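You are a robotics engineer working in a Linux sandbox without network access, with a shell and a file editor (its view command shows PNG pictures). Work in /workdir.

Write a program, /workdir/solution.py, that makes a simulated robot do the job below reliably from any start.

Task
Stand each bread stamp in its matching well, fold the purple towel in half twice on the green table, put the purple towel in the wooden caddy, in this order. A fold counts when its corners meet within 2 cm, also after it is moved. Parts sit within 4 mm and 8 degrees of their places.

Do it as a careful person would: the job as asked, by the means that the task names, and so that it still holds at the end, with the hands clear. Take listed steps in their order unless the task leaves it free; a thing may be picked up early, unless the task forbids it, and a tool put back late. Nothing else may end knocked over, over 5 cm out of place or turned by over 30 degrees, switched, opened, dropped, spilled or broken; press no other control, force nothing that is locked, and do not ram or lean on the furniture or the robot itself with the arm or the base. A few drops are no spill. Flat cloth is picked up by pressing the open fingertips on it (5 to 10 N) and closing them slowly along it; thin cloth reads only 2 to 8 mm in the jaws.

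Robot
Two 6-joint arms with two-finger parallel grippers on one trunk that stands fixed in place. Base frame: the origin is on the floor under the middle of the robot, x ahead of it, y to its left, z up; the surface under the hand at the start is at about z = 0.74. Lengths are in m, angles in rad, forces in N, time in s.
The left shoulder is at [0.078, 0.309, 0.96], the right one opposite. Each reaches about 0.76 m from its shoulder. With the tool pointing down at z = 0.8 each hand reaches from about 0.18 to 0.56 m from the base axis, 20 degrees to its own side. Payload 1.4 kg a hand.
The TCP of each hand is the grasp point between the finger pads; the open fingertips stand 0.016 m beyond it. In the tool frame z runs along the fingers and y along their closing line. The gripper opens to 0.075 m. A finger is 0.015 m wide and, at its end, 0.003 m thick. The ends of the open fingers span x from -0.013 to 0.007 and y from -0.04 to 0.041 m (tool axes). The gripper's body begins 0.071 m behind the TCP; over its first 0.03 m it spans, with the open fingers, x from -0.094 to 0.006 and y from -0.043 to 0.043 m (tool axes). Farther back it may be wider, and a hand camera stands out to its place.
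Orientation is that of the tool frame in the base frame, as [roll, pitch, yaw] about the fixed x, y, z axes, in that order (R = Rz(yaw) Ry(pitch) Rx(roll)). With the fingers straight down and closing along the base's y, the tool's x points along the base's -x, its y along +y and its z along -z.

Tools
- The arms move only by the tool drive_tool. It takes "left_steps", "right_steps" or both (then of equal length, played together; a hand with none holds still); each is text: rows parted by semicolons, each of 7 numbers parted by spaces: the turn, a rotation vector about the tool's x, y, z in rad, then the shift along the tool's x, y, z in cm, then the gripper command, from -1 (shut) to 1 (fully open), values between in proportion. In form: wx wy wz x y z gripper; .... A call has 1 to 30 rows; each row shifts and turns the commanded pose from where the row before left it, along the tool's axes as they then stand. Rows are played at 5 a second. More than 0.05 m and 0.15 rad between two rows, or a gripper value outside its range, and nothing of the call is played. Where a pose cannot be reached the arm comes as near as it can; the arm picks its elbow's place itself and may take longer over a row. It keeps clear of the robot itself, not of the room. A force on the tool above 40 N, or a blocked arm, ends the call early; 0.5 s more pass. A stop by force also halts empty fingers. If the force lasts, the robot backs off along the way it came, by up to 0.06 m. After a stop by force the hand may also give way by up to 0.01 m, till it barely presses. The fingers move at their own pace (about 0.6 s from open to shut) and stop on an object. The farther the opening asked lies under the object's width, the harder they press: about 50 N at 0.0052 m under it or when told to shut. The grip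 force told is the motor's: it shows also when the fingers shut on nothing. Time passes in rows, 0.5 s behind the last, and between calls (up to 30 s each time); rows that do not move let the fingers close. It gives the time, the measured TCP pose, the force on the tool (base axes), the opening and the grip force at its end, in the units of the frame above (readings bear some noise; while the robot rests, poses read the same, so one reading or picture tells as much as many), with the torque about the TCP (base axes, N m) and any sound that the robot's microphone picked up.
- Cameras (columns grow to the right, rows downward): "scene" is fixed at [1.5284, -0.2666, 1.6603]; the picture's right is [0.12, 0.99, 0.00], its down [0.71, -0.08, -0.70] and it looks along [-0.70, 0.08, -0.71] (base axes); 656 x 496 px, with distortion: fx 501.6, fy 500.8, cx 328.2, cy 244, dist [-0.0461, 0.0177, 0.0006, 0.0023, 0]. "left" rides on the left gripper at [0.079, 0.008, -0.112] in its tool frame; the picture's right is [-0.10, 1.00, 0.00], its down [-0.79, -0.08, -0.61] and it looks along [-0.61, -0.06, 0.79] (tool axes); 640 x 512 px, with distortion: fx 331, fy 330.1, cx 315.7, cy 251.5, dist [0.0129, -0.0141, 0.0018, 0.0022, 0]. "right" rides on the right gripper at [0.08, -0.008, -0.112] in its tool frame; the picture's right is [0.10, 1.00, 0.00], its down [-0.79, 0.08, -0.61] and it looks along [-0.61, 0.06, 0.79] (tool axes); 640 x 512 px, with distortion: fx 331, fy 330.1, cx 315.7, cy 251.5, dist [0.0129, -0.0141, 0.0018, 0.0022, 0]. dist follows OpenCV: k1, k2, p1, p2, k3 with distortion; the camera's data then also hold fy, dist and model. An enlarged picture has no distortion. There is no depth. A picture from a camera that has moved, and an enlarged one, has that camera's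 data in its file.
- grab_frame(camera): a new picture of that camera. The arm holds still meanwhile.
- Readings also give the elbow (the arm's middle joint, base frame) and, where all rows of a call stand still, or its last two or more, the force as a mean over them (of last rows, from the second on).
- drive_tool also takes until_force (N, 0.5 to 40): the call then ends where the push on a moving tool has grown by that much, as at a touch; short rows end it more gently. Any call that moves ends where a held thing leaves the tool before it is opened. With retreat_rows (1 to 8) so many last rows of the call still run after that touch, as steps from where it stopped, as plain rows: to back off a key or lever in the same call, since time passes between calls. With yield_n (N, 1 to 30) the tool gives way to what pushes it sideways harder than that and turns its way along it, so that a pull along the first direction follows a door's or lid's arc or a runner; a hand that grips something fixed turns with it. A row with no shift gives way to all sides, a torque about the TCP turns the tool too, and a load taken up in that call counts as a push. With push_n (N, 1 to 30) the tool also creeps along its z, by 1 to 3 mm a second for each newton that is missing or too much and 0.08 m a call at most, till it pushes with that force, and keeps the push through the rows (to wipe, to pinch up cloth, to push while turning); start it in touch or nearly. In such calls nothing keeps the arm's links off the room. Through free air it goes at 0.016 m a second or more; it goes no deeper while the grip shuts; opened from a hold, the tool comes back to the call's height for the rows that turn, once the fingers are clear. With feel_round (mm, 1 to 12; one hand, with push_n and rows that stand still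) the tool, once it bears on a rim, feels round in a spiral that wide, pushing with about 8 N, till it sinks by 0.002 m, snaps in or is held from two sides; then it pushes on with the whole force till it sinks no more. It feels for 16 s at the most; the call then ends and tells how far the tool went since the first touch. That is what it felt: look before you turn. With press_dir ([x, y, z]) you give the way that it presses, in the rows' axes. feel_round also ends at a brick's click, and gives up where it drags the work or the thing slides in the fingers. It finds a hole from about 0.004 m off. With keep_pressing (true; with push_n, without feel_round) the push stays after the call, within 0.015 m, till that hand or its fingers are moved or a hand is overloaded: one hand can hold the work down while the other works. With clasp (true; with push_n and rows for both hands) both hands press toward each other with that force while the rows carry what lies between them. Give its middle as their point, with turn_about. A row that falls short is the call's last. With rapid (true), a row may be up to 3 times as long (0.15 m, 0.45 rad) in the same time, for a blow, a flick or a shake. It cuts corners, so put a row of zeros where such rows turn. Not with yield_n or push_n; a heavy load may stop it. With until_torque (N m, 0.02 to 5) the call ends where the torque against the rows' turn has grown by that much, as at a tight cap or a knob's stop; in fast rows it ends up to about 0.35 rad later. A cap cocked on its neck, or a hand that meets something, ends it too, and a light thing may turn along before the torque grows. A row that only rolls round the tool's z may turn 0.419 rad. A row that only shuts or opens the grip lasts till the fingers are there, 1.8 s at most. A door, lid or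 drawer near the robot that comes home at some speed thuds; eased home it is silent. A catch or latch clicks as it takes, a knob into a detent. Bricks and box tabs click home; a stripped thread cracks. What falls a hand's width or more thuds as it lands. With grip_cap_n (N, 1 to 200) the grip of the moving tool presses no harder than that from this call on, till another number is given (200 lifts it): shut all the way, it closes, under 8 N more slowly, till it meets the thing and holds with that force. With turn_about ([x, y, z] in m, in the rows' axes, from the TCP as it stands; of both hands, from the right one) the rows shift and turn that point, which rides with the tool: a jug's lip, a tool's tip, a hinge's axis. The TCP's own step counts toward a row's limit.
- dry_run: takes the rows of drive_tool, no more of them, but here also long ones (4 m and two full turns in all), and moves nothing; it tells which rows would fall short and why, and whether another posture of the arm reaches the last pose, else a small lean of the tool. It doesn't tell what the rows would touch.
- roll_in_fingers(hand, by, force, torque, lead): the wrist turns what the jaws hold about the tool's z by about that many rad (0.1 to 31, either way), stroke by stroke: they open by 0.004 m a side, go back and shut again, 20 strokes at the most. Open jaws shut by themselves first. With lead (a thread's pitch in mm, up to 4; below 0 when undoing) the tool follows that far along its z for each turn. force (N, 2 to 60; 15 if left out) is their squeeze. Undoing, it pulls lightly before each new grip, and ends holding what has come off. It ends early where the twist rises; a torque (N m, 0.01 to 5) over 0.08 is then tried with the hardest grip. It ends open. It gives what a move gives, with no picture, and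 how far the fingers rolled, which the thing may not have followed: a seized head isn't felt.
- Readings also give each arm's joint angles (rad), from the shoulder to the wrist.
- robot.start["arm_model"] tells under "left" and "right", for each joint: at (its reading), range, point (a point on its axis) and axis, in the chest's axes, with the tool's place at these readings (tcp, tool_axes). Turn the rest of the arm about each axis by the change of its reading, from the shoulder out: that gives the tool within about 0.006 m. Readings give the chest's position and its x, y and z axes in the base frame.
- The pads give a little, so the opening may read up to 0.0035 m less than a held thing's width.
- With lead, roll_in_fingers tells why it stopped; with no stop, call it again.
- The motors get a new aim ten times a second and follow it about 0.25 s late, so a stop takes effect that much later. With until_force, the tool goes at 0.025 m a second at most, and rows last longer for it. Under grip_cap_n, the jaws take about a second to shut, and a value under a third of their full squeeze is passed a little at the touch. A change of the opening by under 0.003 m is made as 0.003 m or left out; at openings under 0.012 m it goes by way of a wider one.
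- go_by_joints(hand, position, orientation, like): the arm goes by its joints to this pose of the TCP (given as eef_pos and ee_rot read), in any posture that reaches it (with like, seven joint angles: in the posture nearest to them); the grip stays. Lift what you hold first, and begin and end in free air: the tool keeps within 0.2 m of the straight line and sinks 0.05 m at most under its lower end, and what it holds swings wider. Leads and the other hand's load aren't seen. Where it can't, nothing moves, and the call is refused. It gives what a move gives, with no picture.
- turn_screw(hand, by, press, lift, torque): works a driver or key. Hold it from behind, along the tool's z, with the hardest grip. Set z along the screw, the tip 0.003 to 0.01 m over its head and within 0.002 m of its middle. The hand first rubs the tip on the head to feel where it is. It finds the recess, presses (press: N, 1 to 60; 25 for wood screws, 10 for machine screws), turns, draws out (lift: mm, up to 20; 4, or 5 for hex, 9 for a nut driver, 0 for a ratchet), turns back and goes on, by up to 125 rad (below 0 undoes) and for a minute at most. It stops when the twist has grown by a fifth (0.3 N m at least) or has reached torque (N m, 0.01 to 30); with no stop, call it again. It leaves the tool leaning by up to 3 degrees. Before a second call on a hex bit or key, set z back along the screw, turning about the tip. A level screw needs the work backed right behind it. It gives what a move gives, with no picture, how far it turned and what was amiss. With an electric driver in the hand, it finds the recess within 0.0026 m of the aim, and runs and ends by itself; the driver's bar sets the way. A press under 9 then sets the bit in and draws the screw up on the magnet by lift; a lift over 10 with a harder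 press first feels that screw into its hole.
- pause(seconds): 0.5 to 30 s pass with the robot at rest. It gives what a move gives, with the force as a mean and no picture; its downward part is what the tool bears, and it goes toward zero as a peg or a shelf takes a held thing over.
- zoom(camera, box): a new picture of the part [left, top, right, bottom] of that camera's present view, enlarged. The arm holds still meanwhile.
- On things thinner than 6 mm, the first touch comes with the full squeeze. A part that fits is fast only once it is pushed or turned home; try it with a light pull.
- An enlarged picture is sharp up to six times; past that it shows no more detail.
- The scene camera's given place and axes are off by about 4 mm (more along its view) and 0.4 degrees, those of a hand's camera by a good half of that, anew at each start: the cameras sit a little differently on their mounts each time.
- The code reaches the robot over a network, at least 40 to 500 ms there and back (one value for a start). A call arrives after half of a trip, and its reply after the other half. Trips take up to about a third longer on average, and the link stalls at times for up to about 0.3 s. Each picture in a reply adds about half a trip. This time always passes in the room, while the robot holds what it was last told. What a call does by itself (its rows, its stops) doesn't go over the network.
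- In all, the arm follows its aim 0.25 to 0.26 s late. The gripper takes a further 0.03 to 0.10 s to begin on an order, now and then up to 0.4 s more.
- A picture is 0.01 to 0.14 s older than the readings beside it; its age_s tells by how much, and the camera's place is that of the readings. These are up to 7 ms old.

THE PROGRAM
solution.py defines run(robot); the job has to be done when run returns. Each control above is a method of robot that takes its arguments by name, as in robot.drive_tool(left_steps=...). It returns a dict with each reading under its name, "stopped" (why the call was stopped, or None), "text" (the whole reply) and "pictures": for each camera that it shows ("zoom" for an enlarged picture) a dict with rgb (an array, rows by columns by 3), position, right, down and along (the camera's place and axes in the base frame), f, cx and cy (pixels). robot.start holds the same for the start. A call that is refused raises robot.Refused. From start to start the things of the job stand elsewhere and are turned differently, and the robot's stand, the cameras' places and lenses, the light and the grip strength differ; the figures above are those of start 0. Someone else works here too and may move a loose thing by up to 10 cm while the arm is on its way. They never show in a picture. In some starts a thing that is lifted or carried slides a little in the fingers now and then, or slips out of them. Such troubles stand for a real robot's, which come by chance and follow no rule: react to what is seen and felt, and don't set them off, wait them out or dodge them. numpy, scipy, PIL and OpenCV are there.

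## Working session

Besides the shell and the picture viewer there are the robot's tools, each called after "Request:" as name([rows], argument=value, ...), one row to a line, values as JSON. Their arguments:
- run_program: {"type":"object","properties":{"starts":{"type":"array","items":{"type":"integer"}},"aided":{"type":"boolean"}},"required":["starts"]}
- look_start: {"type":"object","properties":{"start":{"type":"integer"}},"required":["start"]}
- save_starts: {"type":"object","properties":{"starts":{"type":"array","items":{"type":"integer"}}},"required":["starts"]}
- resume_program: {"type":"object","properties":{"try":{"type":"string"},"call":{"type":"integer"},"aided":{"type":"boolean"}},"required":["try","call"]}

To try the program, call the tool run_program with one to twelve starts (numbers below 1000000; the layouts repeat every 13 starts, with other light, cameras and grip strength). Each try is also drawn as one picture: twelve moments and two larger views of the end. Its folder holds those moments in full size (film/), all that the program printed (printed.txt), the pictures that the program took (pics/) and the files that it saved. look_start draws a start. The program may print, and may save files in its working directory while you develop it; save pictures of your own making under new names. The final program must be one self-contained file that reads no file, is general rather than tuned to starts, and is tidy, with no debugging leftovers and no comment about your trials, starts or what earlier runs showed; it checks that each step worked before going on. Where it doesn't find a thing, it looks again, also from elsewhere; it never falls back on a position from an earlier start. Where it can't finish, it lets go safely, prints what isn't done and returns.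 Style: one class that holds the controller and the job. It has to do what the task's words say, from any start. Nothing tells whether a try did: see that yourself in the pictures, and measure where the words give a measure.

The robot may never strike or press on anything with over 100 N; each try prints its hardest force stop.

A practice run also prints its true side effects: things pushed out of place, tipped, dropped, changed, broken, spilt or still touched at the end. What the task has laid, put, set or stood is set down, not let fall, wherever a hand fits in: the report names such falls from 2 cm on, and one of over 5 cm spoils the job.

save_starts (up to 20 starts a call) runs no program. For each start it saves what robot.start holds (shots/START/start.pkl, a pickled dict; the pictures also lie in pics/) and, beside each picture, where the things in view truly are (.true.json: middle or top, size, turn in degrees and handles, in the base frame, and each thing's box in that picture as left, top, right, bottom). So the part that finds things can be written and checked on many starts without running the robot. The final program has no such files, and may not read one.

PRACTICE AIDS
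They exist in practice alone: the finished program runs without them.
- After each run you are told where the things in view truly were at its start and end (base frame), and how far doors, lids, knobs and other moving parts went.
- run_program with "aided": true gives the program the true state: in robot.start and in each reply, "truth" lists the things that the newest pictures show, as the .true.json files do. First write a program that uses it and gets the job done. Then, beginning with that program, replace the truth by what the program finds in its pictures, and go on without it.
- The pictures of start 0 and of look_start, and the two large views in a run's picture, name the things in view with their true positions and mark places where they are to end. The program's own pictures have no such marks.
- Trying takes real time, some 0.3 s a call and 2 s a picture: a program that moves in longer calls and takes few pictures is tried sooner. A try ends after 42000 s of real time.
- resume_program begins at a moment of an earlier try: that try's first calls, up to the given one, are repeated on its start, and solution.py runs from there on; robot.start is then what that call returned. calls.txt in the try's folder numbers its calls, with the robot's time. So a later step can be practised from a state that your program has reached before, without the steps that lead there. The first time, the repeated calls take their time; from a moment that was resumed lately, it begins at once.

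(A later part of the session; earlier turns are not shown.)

View /workdir/v/a.png

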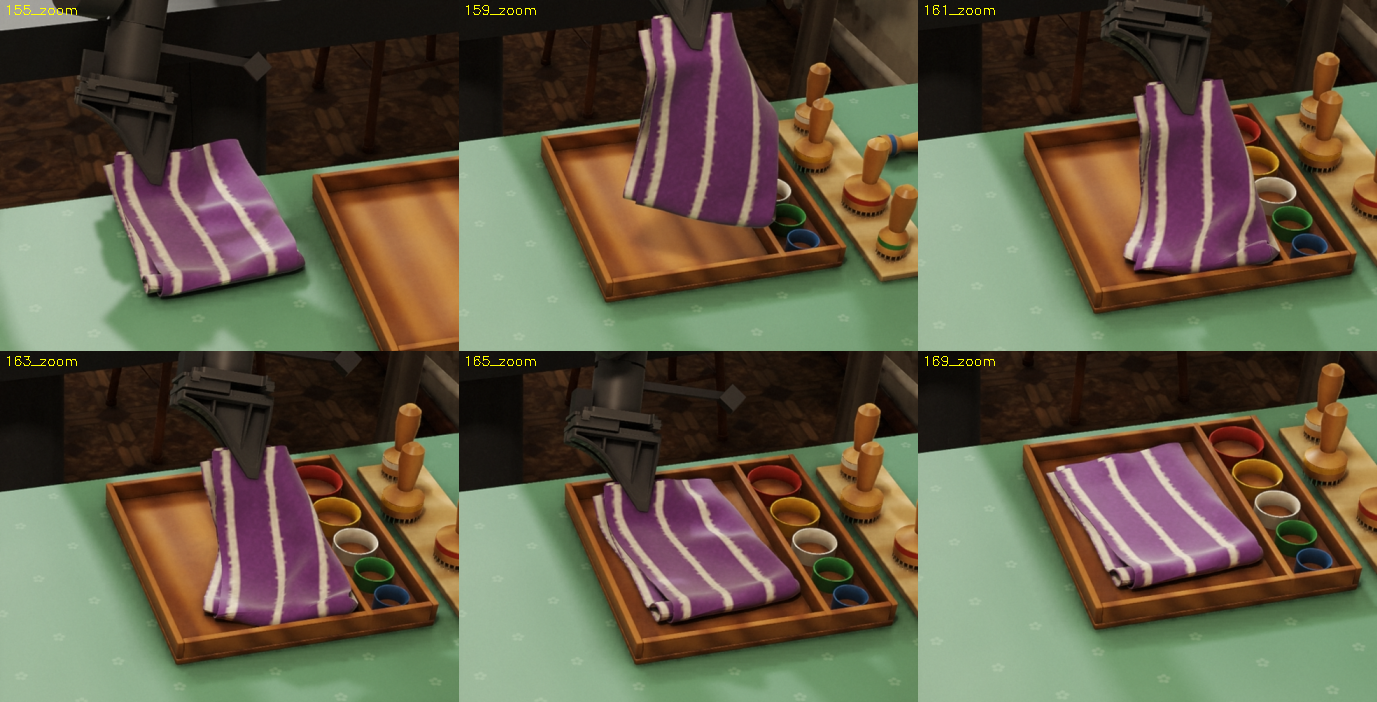

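```bash
cd /workdir; ls src; wc -l src/*.py; cat src/build.sh; cat src/c_towel.py
```

```text
a_clear.py
a_head.py
a_stamps.py
b_job.py
build.sh
c_a_stamps.py
c_b_stamps.py
c_towel.py
cl.sh
dev_tail.py
e66.py
e76.py
e77.py
e78.py
l.sh
last.sh
res.sh
st.sh
x_cloth.py
    47 src/a_clear.py
   534 src/a_head.py
    97 src/a_stamps.py
   217 src/b_job.py
   106 src/c_a_stamps.py
   236 src/c_b_stamps.py
   347 src/c_towel.py
   122 src/dev_tail.py
     5 src/e66.py
     5 src/e76.py
    14 src/e77.py
     4 src/e78.py
     0 src/x_cloth.py
  1734 total
#!/bin/sh
# build.sh experiment.py
cd /workdir/src; cat a_head.py a_stamps.py a_clear.py b_job.py $(ls c_*.py 2>/dev/null) dev_tail.py x_cloth.py "$1" > ../solution.py; python -c "import ast;ast.parse(open('../solution.py').read())"

    # ---- handling cloth

    def tip(self, hand):
        return fingertips(*self.pose(hand))

    def leaning(self, hand, point, axes, way, *rest, **named):
        """The step to a point with the fingers leaned toward a way as little as the arm's reach allows."""
        for lean in np.arange(0, 1.2, 0.02):
            step = tips_at(point, turn(lean * np.cross(way, Z)) @ axes, *rest, **named)
            if self.room(hand, *step[:2]) > 0.06:
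                return step
        raise Trouble(f"the {hand} hand can't reach {point.round(2)}")

    def reaching(self, hand, point, axes, *rest, **named):
        return self.leaning(hand, point, axes, unit(flat(point) - flat(shoulder(hand))), *rest, **named)

    def check_hold(self, *hands):
        if min(self.width(hand) for hand in hands) < 0.0012:
            raise Trouble("the towel is not in the fingers")

    def pinch(self, spots, axes, gap, inward=np.zeros(3), rise=0.0):
        """Presses the open fingertips on the cloth and closes them along it; returns where they hold it.

        At an edge, the outer finger slides on the table to catch every layer, while the one that lies
        inward, higher by rise, stays still so that the layers don't slide on each other.
        """
        ways = {hand: level(heading(axes[hand][:, 1])) * np.sign(axes[hand][:, 1] @ inward) for hand in spots}
        aims, misses, push = dict(spots), dict.fromkeys(spots, 0), 4 if rise else 7

        def at(hand, height, opening, *rest):
            lean = turn(min(0.2, rise / max(opening, 0.02)) * np.cross(ways[hand], Z))
            return tips_at(aims[hand] + height * Z + ways[hand] * (gap - opening) / 2, lean @ axes[hand], opening, *rest)

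        for _ in range(3):
            aims = {hand: aims[hand] - misses[hand] for hand in spots}
            self.lead({hand: [at(hand, 0.015 + 2 * rise, gap, 0), at(hand, 0.006, gap), at(hand, -0.001, gap, 4, 2)] for hand in spots})
            misses = {hand: flat(self.tip(hand)) - spots[hand] for hand in spots}
            self.note(misses=list(misses.values()))
            if max(abs(misses[hand] @ axes[hand][:, 1]) for hand in spots) < (0.004 if rise else 0.0025):
                break
        aims = {hand: aims[hand] + 0.008 * ways[hand] for hand in spots}
        for opening in np.linspace(gap, 0.017, 4 if rise else 2)[1:]:
            for _ in range(3):  # cloth that springs up between the jaws can stop the call
                if not self.drive({hand: [Step(opening=max(opening, self.width(hand)), push=push), at(hand, -0.001, opening, push, 3 if rise else 6)]
                                   for hand in spots}):
                    break
            for hand in spots:
                lag = (gap - self.width(hand)) / 2 - (self.tip(hand) - spots[hand] - misses[hand]) @ ways[hand]
                aims[hand] = aims[hand] + np.clip(lag, -0.008, 0.008) * ways[hand]
                self.note(lag=lag, z=self.tip(hand)[2])
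        self.drive({hand: [at(hand, -0.001, 0.0, push), Step(rows=3)] for hand in spots}, grip_cap_n=40)
        bites = {hand: flat(self.tip(hand)) for hand in spots}
        self.note(off=[bites[hand] - (spots[hand] + misses[hand] + ways[hand] * gap / 2) for hand in spots], w=[self.width(hand) for hand in spots], grip=[self.reading[hand + '_grip_force'] for hand in spots])
        for _ in range(3):
            weak = [hand for hand in spots if self.reading[hand + "_grip_force"] < 10]
            if weak:
                self.drive({hand: [tips_at(bites[hand], self.goal[hand].axes, push=0)] for hand in spots})
                self.drive({hand: [Step(opening=self.width(hand) + 0.004), Step(opening=0.0), Step(rows=2)] for hand in weak})
                self.note(w=[self.width(hand) for hand in spots], grip=[self.reading[hand + '_grip_force'] for hand in spots])
        self.check_hold(*spots)
        return bites

    def slide(self, hand, points, angles, push, jaws=None, opening=FULL_OPENING, exact=None):
        """Presses the open fingertips on cloth and leads it through these points, turned by these angles.

        The jaws may be wanted along a given line, and the length of the slide may be wanted exact along another.
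        """
        azimuths = np.arange(0, 2 * np.pi, 0.1) if jaws is None else heading(jaws) + np.array([-1, 1]) * np.pi / 2
        spins, choices = np.array([turn(angle * Z) for angle in angles]), []
        for azimuth, tilt in product(azimuths, np.arange(-0.6, 0.81, 0.1)):
            axes = spins @ tool_axes(azimuth, tilt)
            positions = points - axes @ FINGERTIP
            room, rolls = self.room(hand, positions + 0.03 * Z, axes).min(), self.joints(hand, positions, axes)[:, 5]
            if room > 0.02 and abs(np.diff(rolls)).max() < 2:
                choices.append((abs(tilt) + 20 * max(0, 0.15 - room) + 0.05 * abs(rolls).max(), positions, axes))
        for _, positions, axes in sorted(choices, key=lambda choice: choice[0]):
            if hand_gaps(positions + 0.005 * Z, axes, opening, self.bodies()).min() > 0.006:
                break
        else:
            raise Trouble(f"the {hand} hand can't slide the towel there")
        leg = points[-1] - points[-2]
        positions[-1] += leg * min(0.3, 0.009 / (np.linalg.norm(leg) + 1e-9))  # as far as the soft joints trail
        steps = [Step(*pose) for pose in zip(positions, axes)]
        self.note(slide=axes[0][:, 2], jaws=axes[0][:, 1], shift=points[-1] - points[0], angle=angles[-1])
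        self.travel(hand, Step(positions[0] + 0.035 * Z, axes[0], opening))
        self.lead({hand: [Step(positions[0] + 0.012 * Z), steps[0]._replace(push=push, rows=3)]}, 0.03)
        end = self.tip(hand) + points[-1] - points[0]
        self.lead({hand: [*steps[1:], Step(rows=1)]}, 0.03)
        for _ in range(0 if exact is None else 4):
            way = exact * np.sign(leg @ exact)
            lack = (end - self.tip(hand)) @ way + 0.002  # the cloth yields before it follows
            self.note(lack=lack)
            if lack < 0.0012:
                break
            self.lead({hand: [Step(self.goal[hand].position + (lack + 0.001) * way, rows=2)]})
        self.lead({hand: [Step(self.pose(hand)[0], push=0, rows=2), Step(self.pose(hand)[0] + 0.04 * Z)]}, 0.03)
        self.travel(hand, Step(*self.rest_pose(hand), FULL_OPENING))

    # ---- finding the towel

    def find_towel(self):
        """The open towel's middle and the directions of its sides, from its far edge."""
        for width in (0.75, 1.0):
            middle = self.table_corner + [0.2, 0.28, 0]
            view = self.scene_view(middle, width)
            points = towel_points(view, middle)
            if len(points) > 0.55 * TOWEL_WIDTH * TOWEL_LENGTH * 1e6:
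                far_left, far_right = corner_of(points, X + Y), corner_of(points, X - Y)
                along = unit(far_left - far_right)
                across = np.cross(along, Z)
                whole = np.linalg.norm(far_left - far_right) > TOWEL_LENGTH - 0.015
                far = (far_left + far_right) / 2 if whole else far_left - TOWEL_LENGTH / 2 * along
                return Record(view=view, middle=far - TOWEL_WIDTH / 2 * across, across=across, along=along, whole=whole)
        raise Trouble("the towel is not seen lying open")

    def find_folded(self, middle, width, way, height=0.003):
        """The rectangle around the folded towel. It is looked for around a point, then all over its side of the table."""
        for middle, width in ((middle, width), (self.table_corner + [0.2, 0.39, 0], 1.0)):
            view = self.scene_view(middle, width)
            points = towel_points(view, middle, height)
            points = points[points[:, 1] > self.table_corner[1]]
            pixels = project(view, points)
            if len(points) > 0.12 * TOWEL_WIDTH * TOWEL_LENGTH * 1e6 and (pixels > 4).all() and (pixels < np.array(view.image.shape[1::-1]) - 5).all():
                return rectangle_of(points, way)
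        raise Trouble("the towel is not seen")

    def find_strip(self):
        """The once folded towel. Its right end may hang over the table's edge, so it is measured from its left end."""
        strip = self.find_folded(self.table_corner + [0.1, 0.29, 0], 0.7, Y)
        if strip.breadth > 0.2 or strip.length < 0.3:
            raise Trouble("the towel does not lie folded once")
        strip.middle, strip.length = strip.middle + (strip.length - STRIP_LENGTH) / 2 * strip.along, STRIP_LENGTH
        return strip

    def find_packet(self, height=0.008):
        """The twice folded towel, whose length points to its loop."""
        packet = self.find_folded(self.packet.middle, 0.5, self.packet.along, height)
        if packet.breadth > 0.22 or packet.length > 0.3:
            raise Trouble("the towel does not lie folded twice")
        self.packet = packet
        return packet

    # ---- folding

    def drag_towel(self, towel, shift):
        """Slides the open towel by the side that leads."""
        spots = [towel.middle + (TOWEL_LENGTH / 2 - 0.05) * np.sign(shift @ towel.along) * towel.along + part * towel.across
                 for part in np.arange(-0.11, 0.111, 0.01)]
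        for spot in sorted(spots, key=lambda spot: -unit(spot - towel.middle) @ shift):
            ends = np.array([spot, spot + shift])
            if ends[:, 0].min() > self.table_corner[0] + 0.035:
                with suppress(Trouble):
                    return self.slide(RIGHT, ends - 0.002 * Z, [0, 0], 5, towel.along, 0.05)
        raise Trouble("the towel can't be slid within reach")

    def middle_grips(self, towel, shift=0):
        """Where and how the hands would take the open towel's long middle line, and how far they have to lean for it."""
        spots = {hand: towel.middle + shift + SIDE[hand] * HALF_SPAN * towel.along for hand in SIDE}
        if min(spot[0] for spot in spots.values()) > self.table_corner[0] + 0.045:
            with suppress(Trouble):
                axes = {hand: self.leaning(hand, spots[hand] + 0.03 * Z, tool_axes(heading(-towel.along), 0), -towel.along).axes for hand in SIDE}
                return spots, axes, np.arccos(min(-one[2, 2] for one in axes.values()))
        return spots, None, np.pi

    def towel_within_reach(self):
        """Slides the towel till both hands reach its long middle line; returns it with their spots and axes."""
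        for _ in range(4):
            towel = self.find_towel()
            spots, axes, lean = self.middle_grips(towel)
            self.note(lean=lean)
            if towel.whole and lean < 0.53:
                return towel, spots, axes
            aside = self.caddy.t[1] - 0.17 - TOWEL_LENGTH / 2 * towel.along[1] - TOWEL_WIDTH / 2 * abs(towel.across[1]) - towel.middle[1]
            shifts = [aside * Y + ahead * X for ahead in np.arange(-0.07, 0.071, 0.01)]
            self.drag_towel(towel, min(shifts, key=lambda shift: max(0.4, self.middle_grips(towel, shift)[2]) + 2 * abs(shift[0])))
        raise Trouble("the towel does not come within reach")

    def fold_lengthwise(self):
        """Lifts the towel by its long middle line, so that the halves hang together, and draws it back onto the table."""
        towel, spots, axes = self.towel_within_reach()
        self.lead(self.swing({hand: tips_at(spots[hand] + 0.03 * Z, axes[hand], 0.04) for hand in SIDE}))
        for hand in SIDE:
            shift, score = cloth_shift(self.hand_view(hand), towel.view, spots[hand])
            self.note(shift=shift, score=score)
            if score < 0.7 or abs(shift).max() > 0.015:
                raise Trouble("the towel is not where it was")
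            spots[hand] = spots[hand] + shift
        self.pinch(spots, axes, 0.04)
        edge = flat([self.table_corner[0], self.caddy.t[1] - 0.41])

        def held(hand, ahead, height, *rest, **named):
            straight = turn(-heading(towel.across) * Z) @ axes[hand]
            return self.leaning(hand, edge + [ahead, SIDE[hand] * HALF_SPAN, height], straight, -Y, *rest, **named)

        self.lead({hand: [tips_at(spots[hand] + 0.02 * Z, axes[hand], push=0, rows=2), held(hand, towel.middle[0] - edge[0] - 0.06, 0.13),
                          held(hand, -0.03, 0.17), held(hand, -0.03, 0.05)] for hand in SIDE}, 0.03)
        self.note(w=[self.width(hand) for hand in SIDE], grip=[self.reading[hand + '_grip_force'] for hand in SIDE])
        self.lead({hand: [held(hand, 0.09, 0.035), held(hand, 0.16, 0.015), held(hand, 0.172, 0.012, 0.024, rows=2),
                          held(hand, 0.19, 0.012, rows=2), held(hand, 0.18, 0.065)] for hand in SIDE}, 0.02)
        self.park(*SIDE)
        self.find_strip()

    def see_hem(self, hand, cloth, rough, inward):
        """The hem that is roughly at a point, as a hand sees it: the point to grip, its distance from the open side and the table's edge."""
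        edge, open_side = rough - (rough - self.table_corner) @ inward * inward, SIDE[hand] * cloth.across
        point = edge + 0.035 * inward + 0.02 * open_side
        view = self.look_at(hand, point, 0.28, swerve=angle_between(point - shoulder(hand), np.cross(inward, Z)))
        side = border_of(towel_points(view, rough), rough + 0.04 * cloth.along, open_side)
        grip = border_of(towel_points(view, rough, rim=False), side - (0.072 if hand == RIGHT else P['at']) * open_side, -cloth.along)
        found = edge_beside(view, grip - (grip - edge) @ inward * inward, inward)
        self.note(rough=rough, side=side, hem=grip, edge=found)
        self.table_corner = self.table_corner + (found - edge) @ inward * inward
        if abs((grip - rough) @ cloth.along) > 0.03 or abs((side - rough) @ open_side - cloth.breadth / 2) > 0.03:
            raise Trouble("the towel is not where it was")
        return Record(grip=grip, side=side, edge=found)

    def hem_over_edge(self, hand, find, place, inward):
        """Slides the cloth till its hem juts past the table's edge at this place along it, but not so far as to droop."""
        along = np.cross(inward, Z)
        for slides in range(6):
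            cloth = find()
            middle, angle = cloth.middle - cloth.length / 2 * cloth.along, angle_between(cloth.along, inward)
            hem = self.see_hem(hand, cloth, middle, inward) if -0.04 < (middle - self.table_corner) @ inward < 0.11 else None
            grip = hem.grip if hem else middle
            short, aside = (grip - self.table_corner) @ inward + OVERHANG, (middle - self.table_corner) @ along - place
            self.note(length=cloth.length, breadth=cloth.breadth, angle=angle, short=short, aside=aside)
            if hem and abs(angle) < 0.1 and abs(aside) < 0.016 and abs(short) < 0.004 + 0.0005 * slides:
                return cloth, hem
            spot = middle + (0.125 if short > -0.03 else cloth.length - 0.125) * cloth.along
            goal = grip - short * inward - aside * along + turn(angle * Z) @ (spot - grip)
            self.slide(hand, np.array([spot, goal]), [0, angle], 5, along, 0.06, inward)
        raise Trouble("the towel does not come to the table's edge")

    def scoop(self, hand, edge, inward):
        """Brings one finger up the table's side under the jutting hem and shuts the jaws on all layers; returns the hand's tilt."""
        def lower_tip(out, up, most, opening, **named):
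            for lean in np.arange(most, 0, -0.01):
                axes = edge_axes(inward, lean, tilt)
                step = tips_at(edge - out * inward + up * Z + opening / 2 * axes[:, 1], axes, opening, **named)
                if (step.position - axes @ WRIST_TO_TCP)[0] > (edge[0] - 0.08 if 'near' in P and hand == LEFT else CHEST_CLEAR):
                    break
            return step

        for tilt in np.arange(0.27, 0.9, 0.02):
            around = [lower_tip(0.026, 0.02, 0.4, 0.072), lower_tip(0.025, -0.02, 0.5, 0.072), lower_tip(0.001, -0.028, 0.7, 0.072)]
            up = [lower_tip(0.001, -0.006, 0.7, 0.045), lower_tip(-0.001, 0.004, 0.7, 0.02), Step(rows=1)]
            shut = lower_tip(-0.001, 0.004, 0.7, 0.0, rows=3)
            if min(self.room(hand, *step[:2]) for step in (*around, shut)) > 0.06:
                break
        self.travel(hand, around[0])
        self.lead({hand: around[1:]}, 0.02)
        self.show(hand, tag=tilt)
        self.lead({hand: up}, 0.01)
        self.show(hand); self.raw('RES open', edge)
        self.drive({hand: [shut, Step(rows=3)]}, grip_cap_n=40)
        self.show(hand); self.raw('RES shut', edge)
        self.check_hold(hand)
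        return tilt

    def fold_across(self):
        """Takes the strip's right hem by its faces and lays it on the left one."""
        strip, hem = self.hem_over_edge(RIGHT, self.find_strip, 0.1, Y)
        along, across, tilt = strip.along, strip.across, self.scoop(RIGHT, hem.edge, Y)
        start = flat(self.tip(RIGHT))
        bite, aside = (hem.edge - hem.grip) @ along, (start - hem.side) @ across

        def held(point, height, lean, *rest, **named):
            return self.leaning(RIGHT, point + height * Z, edge_axes(Y, lean, tilt), X, *rest, **named)

        self.lead({RIGHT: [held(start + 0.005 * along, 0.03, 0.6), held(start + 0.04 * along, 0.08, 0.3), held(start + 0.12 * along, 0.14, 0)]}, 0.03)
        self.check_hold(RIGHT)
        tail = strip.middle + strip.length / 2 * along - strip.breadth / 2 * across
        tail = corner_of(towel_points(self.scene_view(tail, 0.4), tail, 0.002, (0.05, 0.05)), along - across)
        end = tail + (aside + ACROSS) * across - (bite + ALONG) * along
        self.note(bite=bite, aside=aside, tail=tail, end=end, w=self.width(RIGHT))
        self.lead({RIGHT: [held(end - 0.19 * along, 0.145, -0.35), held(end - 0.11 * along, 0.1, -0.55), held(end - 0.04 * along, 0.045, -0.7),
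                           held(end - 0.005 * along, 0.028, -0.7), held(end, 0.018, -0.7), Step(rows=1)]}, 0.025)
        self.check_hold(RIGHT)
        self.note(miss=self.tip(RIGHT) - end, w=self.width(RIGHT))
        self.lead({RIGHT: [Step(opening=0.016, rows=3), held(end + 0.032 * along, 0.022, -0.7), held(end + 0.035 * along, 0.1, -0.3)]}, 0.02)
        self.park(RIGHT)
        self.packet = Record(middle=end - 0.1 * along, along=-along)
        self.find_packet()

    # ---- stowing

    def in_caddy(self, x, y, height=0.0):
        return placed(self.caddy, np.array([x, y, height]))

    def turn_packet(self):
        """Slides the folded towel to the caddy's side and turns its loop away from the robot."""
        goal, parts = flat([self.table_corner[0] + 0.145, self.caddy.t[1] - 0.25]), np.linspace(0, 1, 7)
        for _ in range(4):
            packet = self.find_packet()
            angle = angle_between(packet.along, X)
            self.note(length=packet.length, breadth=packet.breadth, miss=packet.middle - goal, angle=angle)
            if abs(angle) < 0.3 and np.linalg.norm(packet.middle - goal) < 0.06:
                return
            points = packet.middle + np.c_[np.minimum(1, 3 * parts), parts, parts] * (goal - packet.middle)
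            self.slide(RIGHT, points + 0.003 * Z, parts * (angle + np.clip(0.1 * angle, -0.06, 0.06)), 6)
            self.packet = Record(middle=goal, along=X)
        raise Trouble("the folded towel does not come to the caddy")

    def carry_in(self):
        """Takes the folded towel by its four hems, lifts it till it hangs and lays it in the compartment, loop first."""
        self.turn_packet()
        packet, hem = self.hem_over_edge(LEFT, self.find_packet, self.table_corner[1] - self.caddy.t[1] + 0.25, X)
        tilt = self.scoop(LEFT, hem.edge, X)
        start = flat(self.tip(LEFT))
        aside = (hem.side - start) @ packet.across - 0.082

        def held(point, lean, *rest, **named):
            return self.reaching(LEFT, point, edge_axes(X, lean, tilt), *rest, **named)

        def over(x, y, height, lean=0.7):
            return held(self.in_caddy(x, y - 0.036 + aside, height), lean)

        self.go(held(start + [0.015, 0, 0.04], 0.45), held(start + [0.05, 0, 0.13], 0.55), held(start + [0.1, 0, 0.21], 0.6),
                held(start + [0.13, 0, 0.285], 0.6), pace=0.028)
        self.check_hold(LEFT)
        path = P['path']
        self.go(over(*path[0]), Step(rows=2), pace=0.028)
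        self.check_hold(LEFT); self.raw('RES over', self.in_caddy(0.1, -0.12, 0.12))
        self.go(*[over(*one) for one in path[1:4]], pace=0.02)
        self.raw('RES half', self.in_caddy(0, -0.12, 0.05))
        self.go(*[over(*one) for one in path[4:-2]], pace=0.02)
        self.raw('RES low', self.in_caddy(0, -0.12, 0.05))
        self.go(*[over(*one) for one in path[-2:]], Step(rows=1), pace=0.02)
        self.packet = Record(middle=self.in_caddy(0, -0.036), along=X)
        self.raw('RES down', self.in_caddy(0, -0.12, 0.05))
        self.go(Step(opening=0.018, rows=3), over(-0.11, 0, 0.036), over(-0.122, 0, 0.12, 0.5), pace=0.02)
        self.park(LEFT)

    def stow_towel(self):
        """Brings the folded towel into the caddy and slides it till it lies clear of the walls."""
        if not covers(self.caddy, self.packet.middle):
            self.carry_in()
        for slides in range(4):
            goal, packet = self.in_caddy(0.002, -0.034), self.find_packet(0.016)
            angle, miss = angle_between(packet.along, self.caddy.R[:, 0]), np.linalg.norm(packet.middle - goal)
            self.note(length=packet.length, breadth=packet.breadth, miss=packet.middle - goal, angle=angle)
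            if miss + 0.1 * abs(angle) < 0.012 + 0.004 * slides:
                return
            if slides < 3:
                self.slide(LEFT, np.array([packet.middle, goal]) + 0.011 * Z, [0, 1.1 * angle], 7)
        raise Trouble("the towel does not lie flat in the caddy")
```

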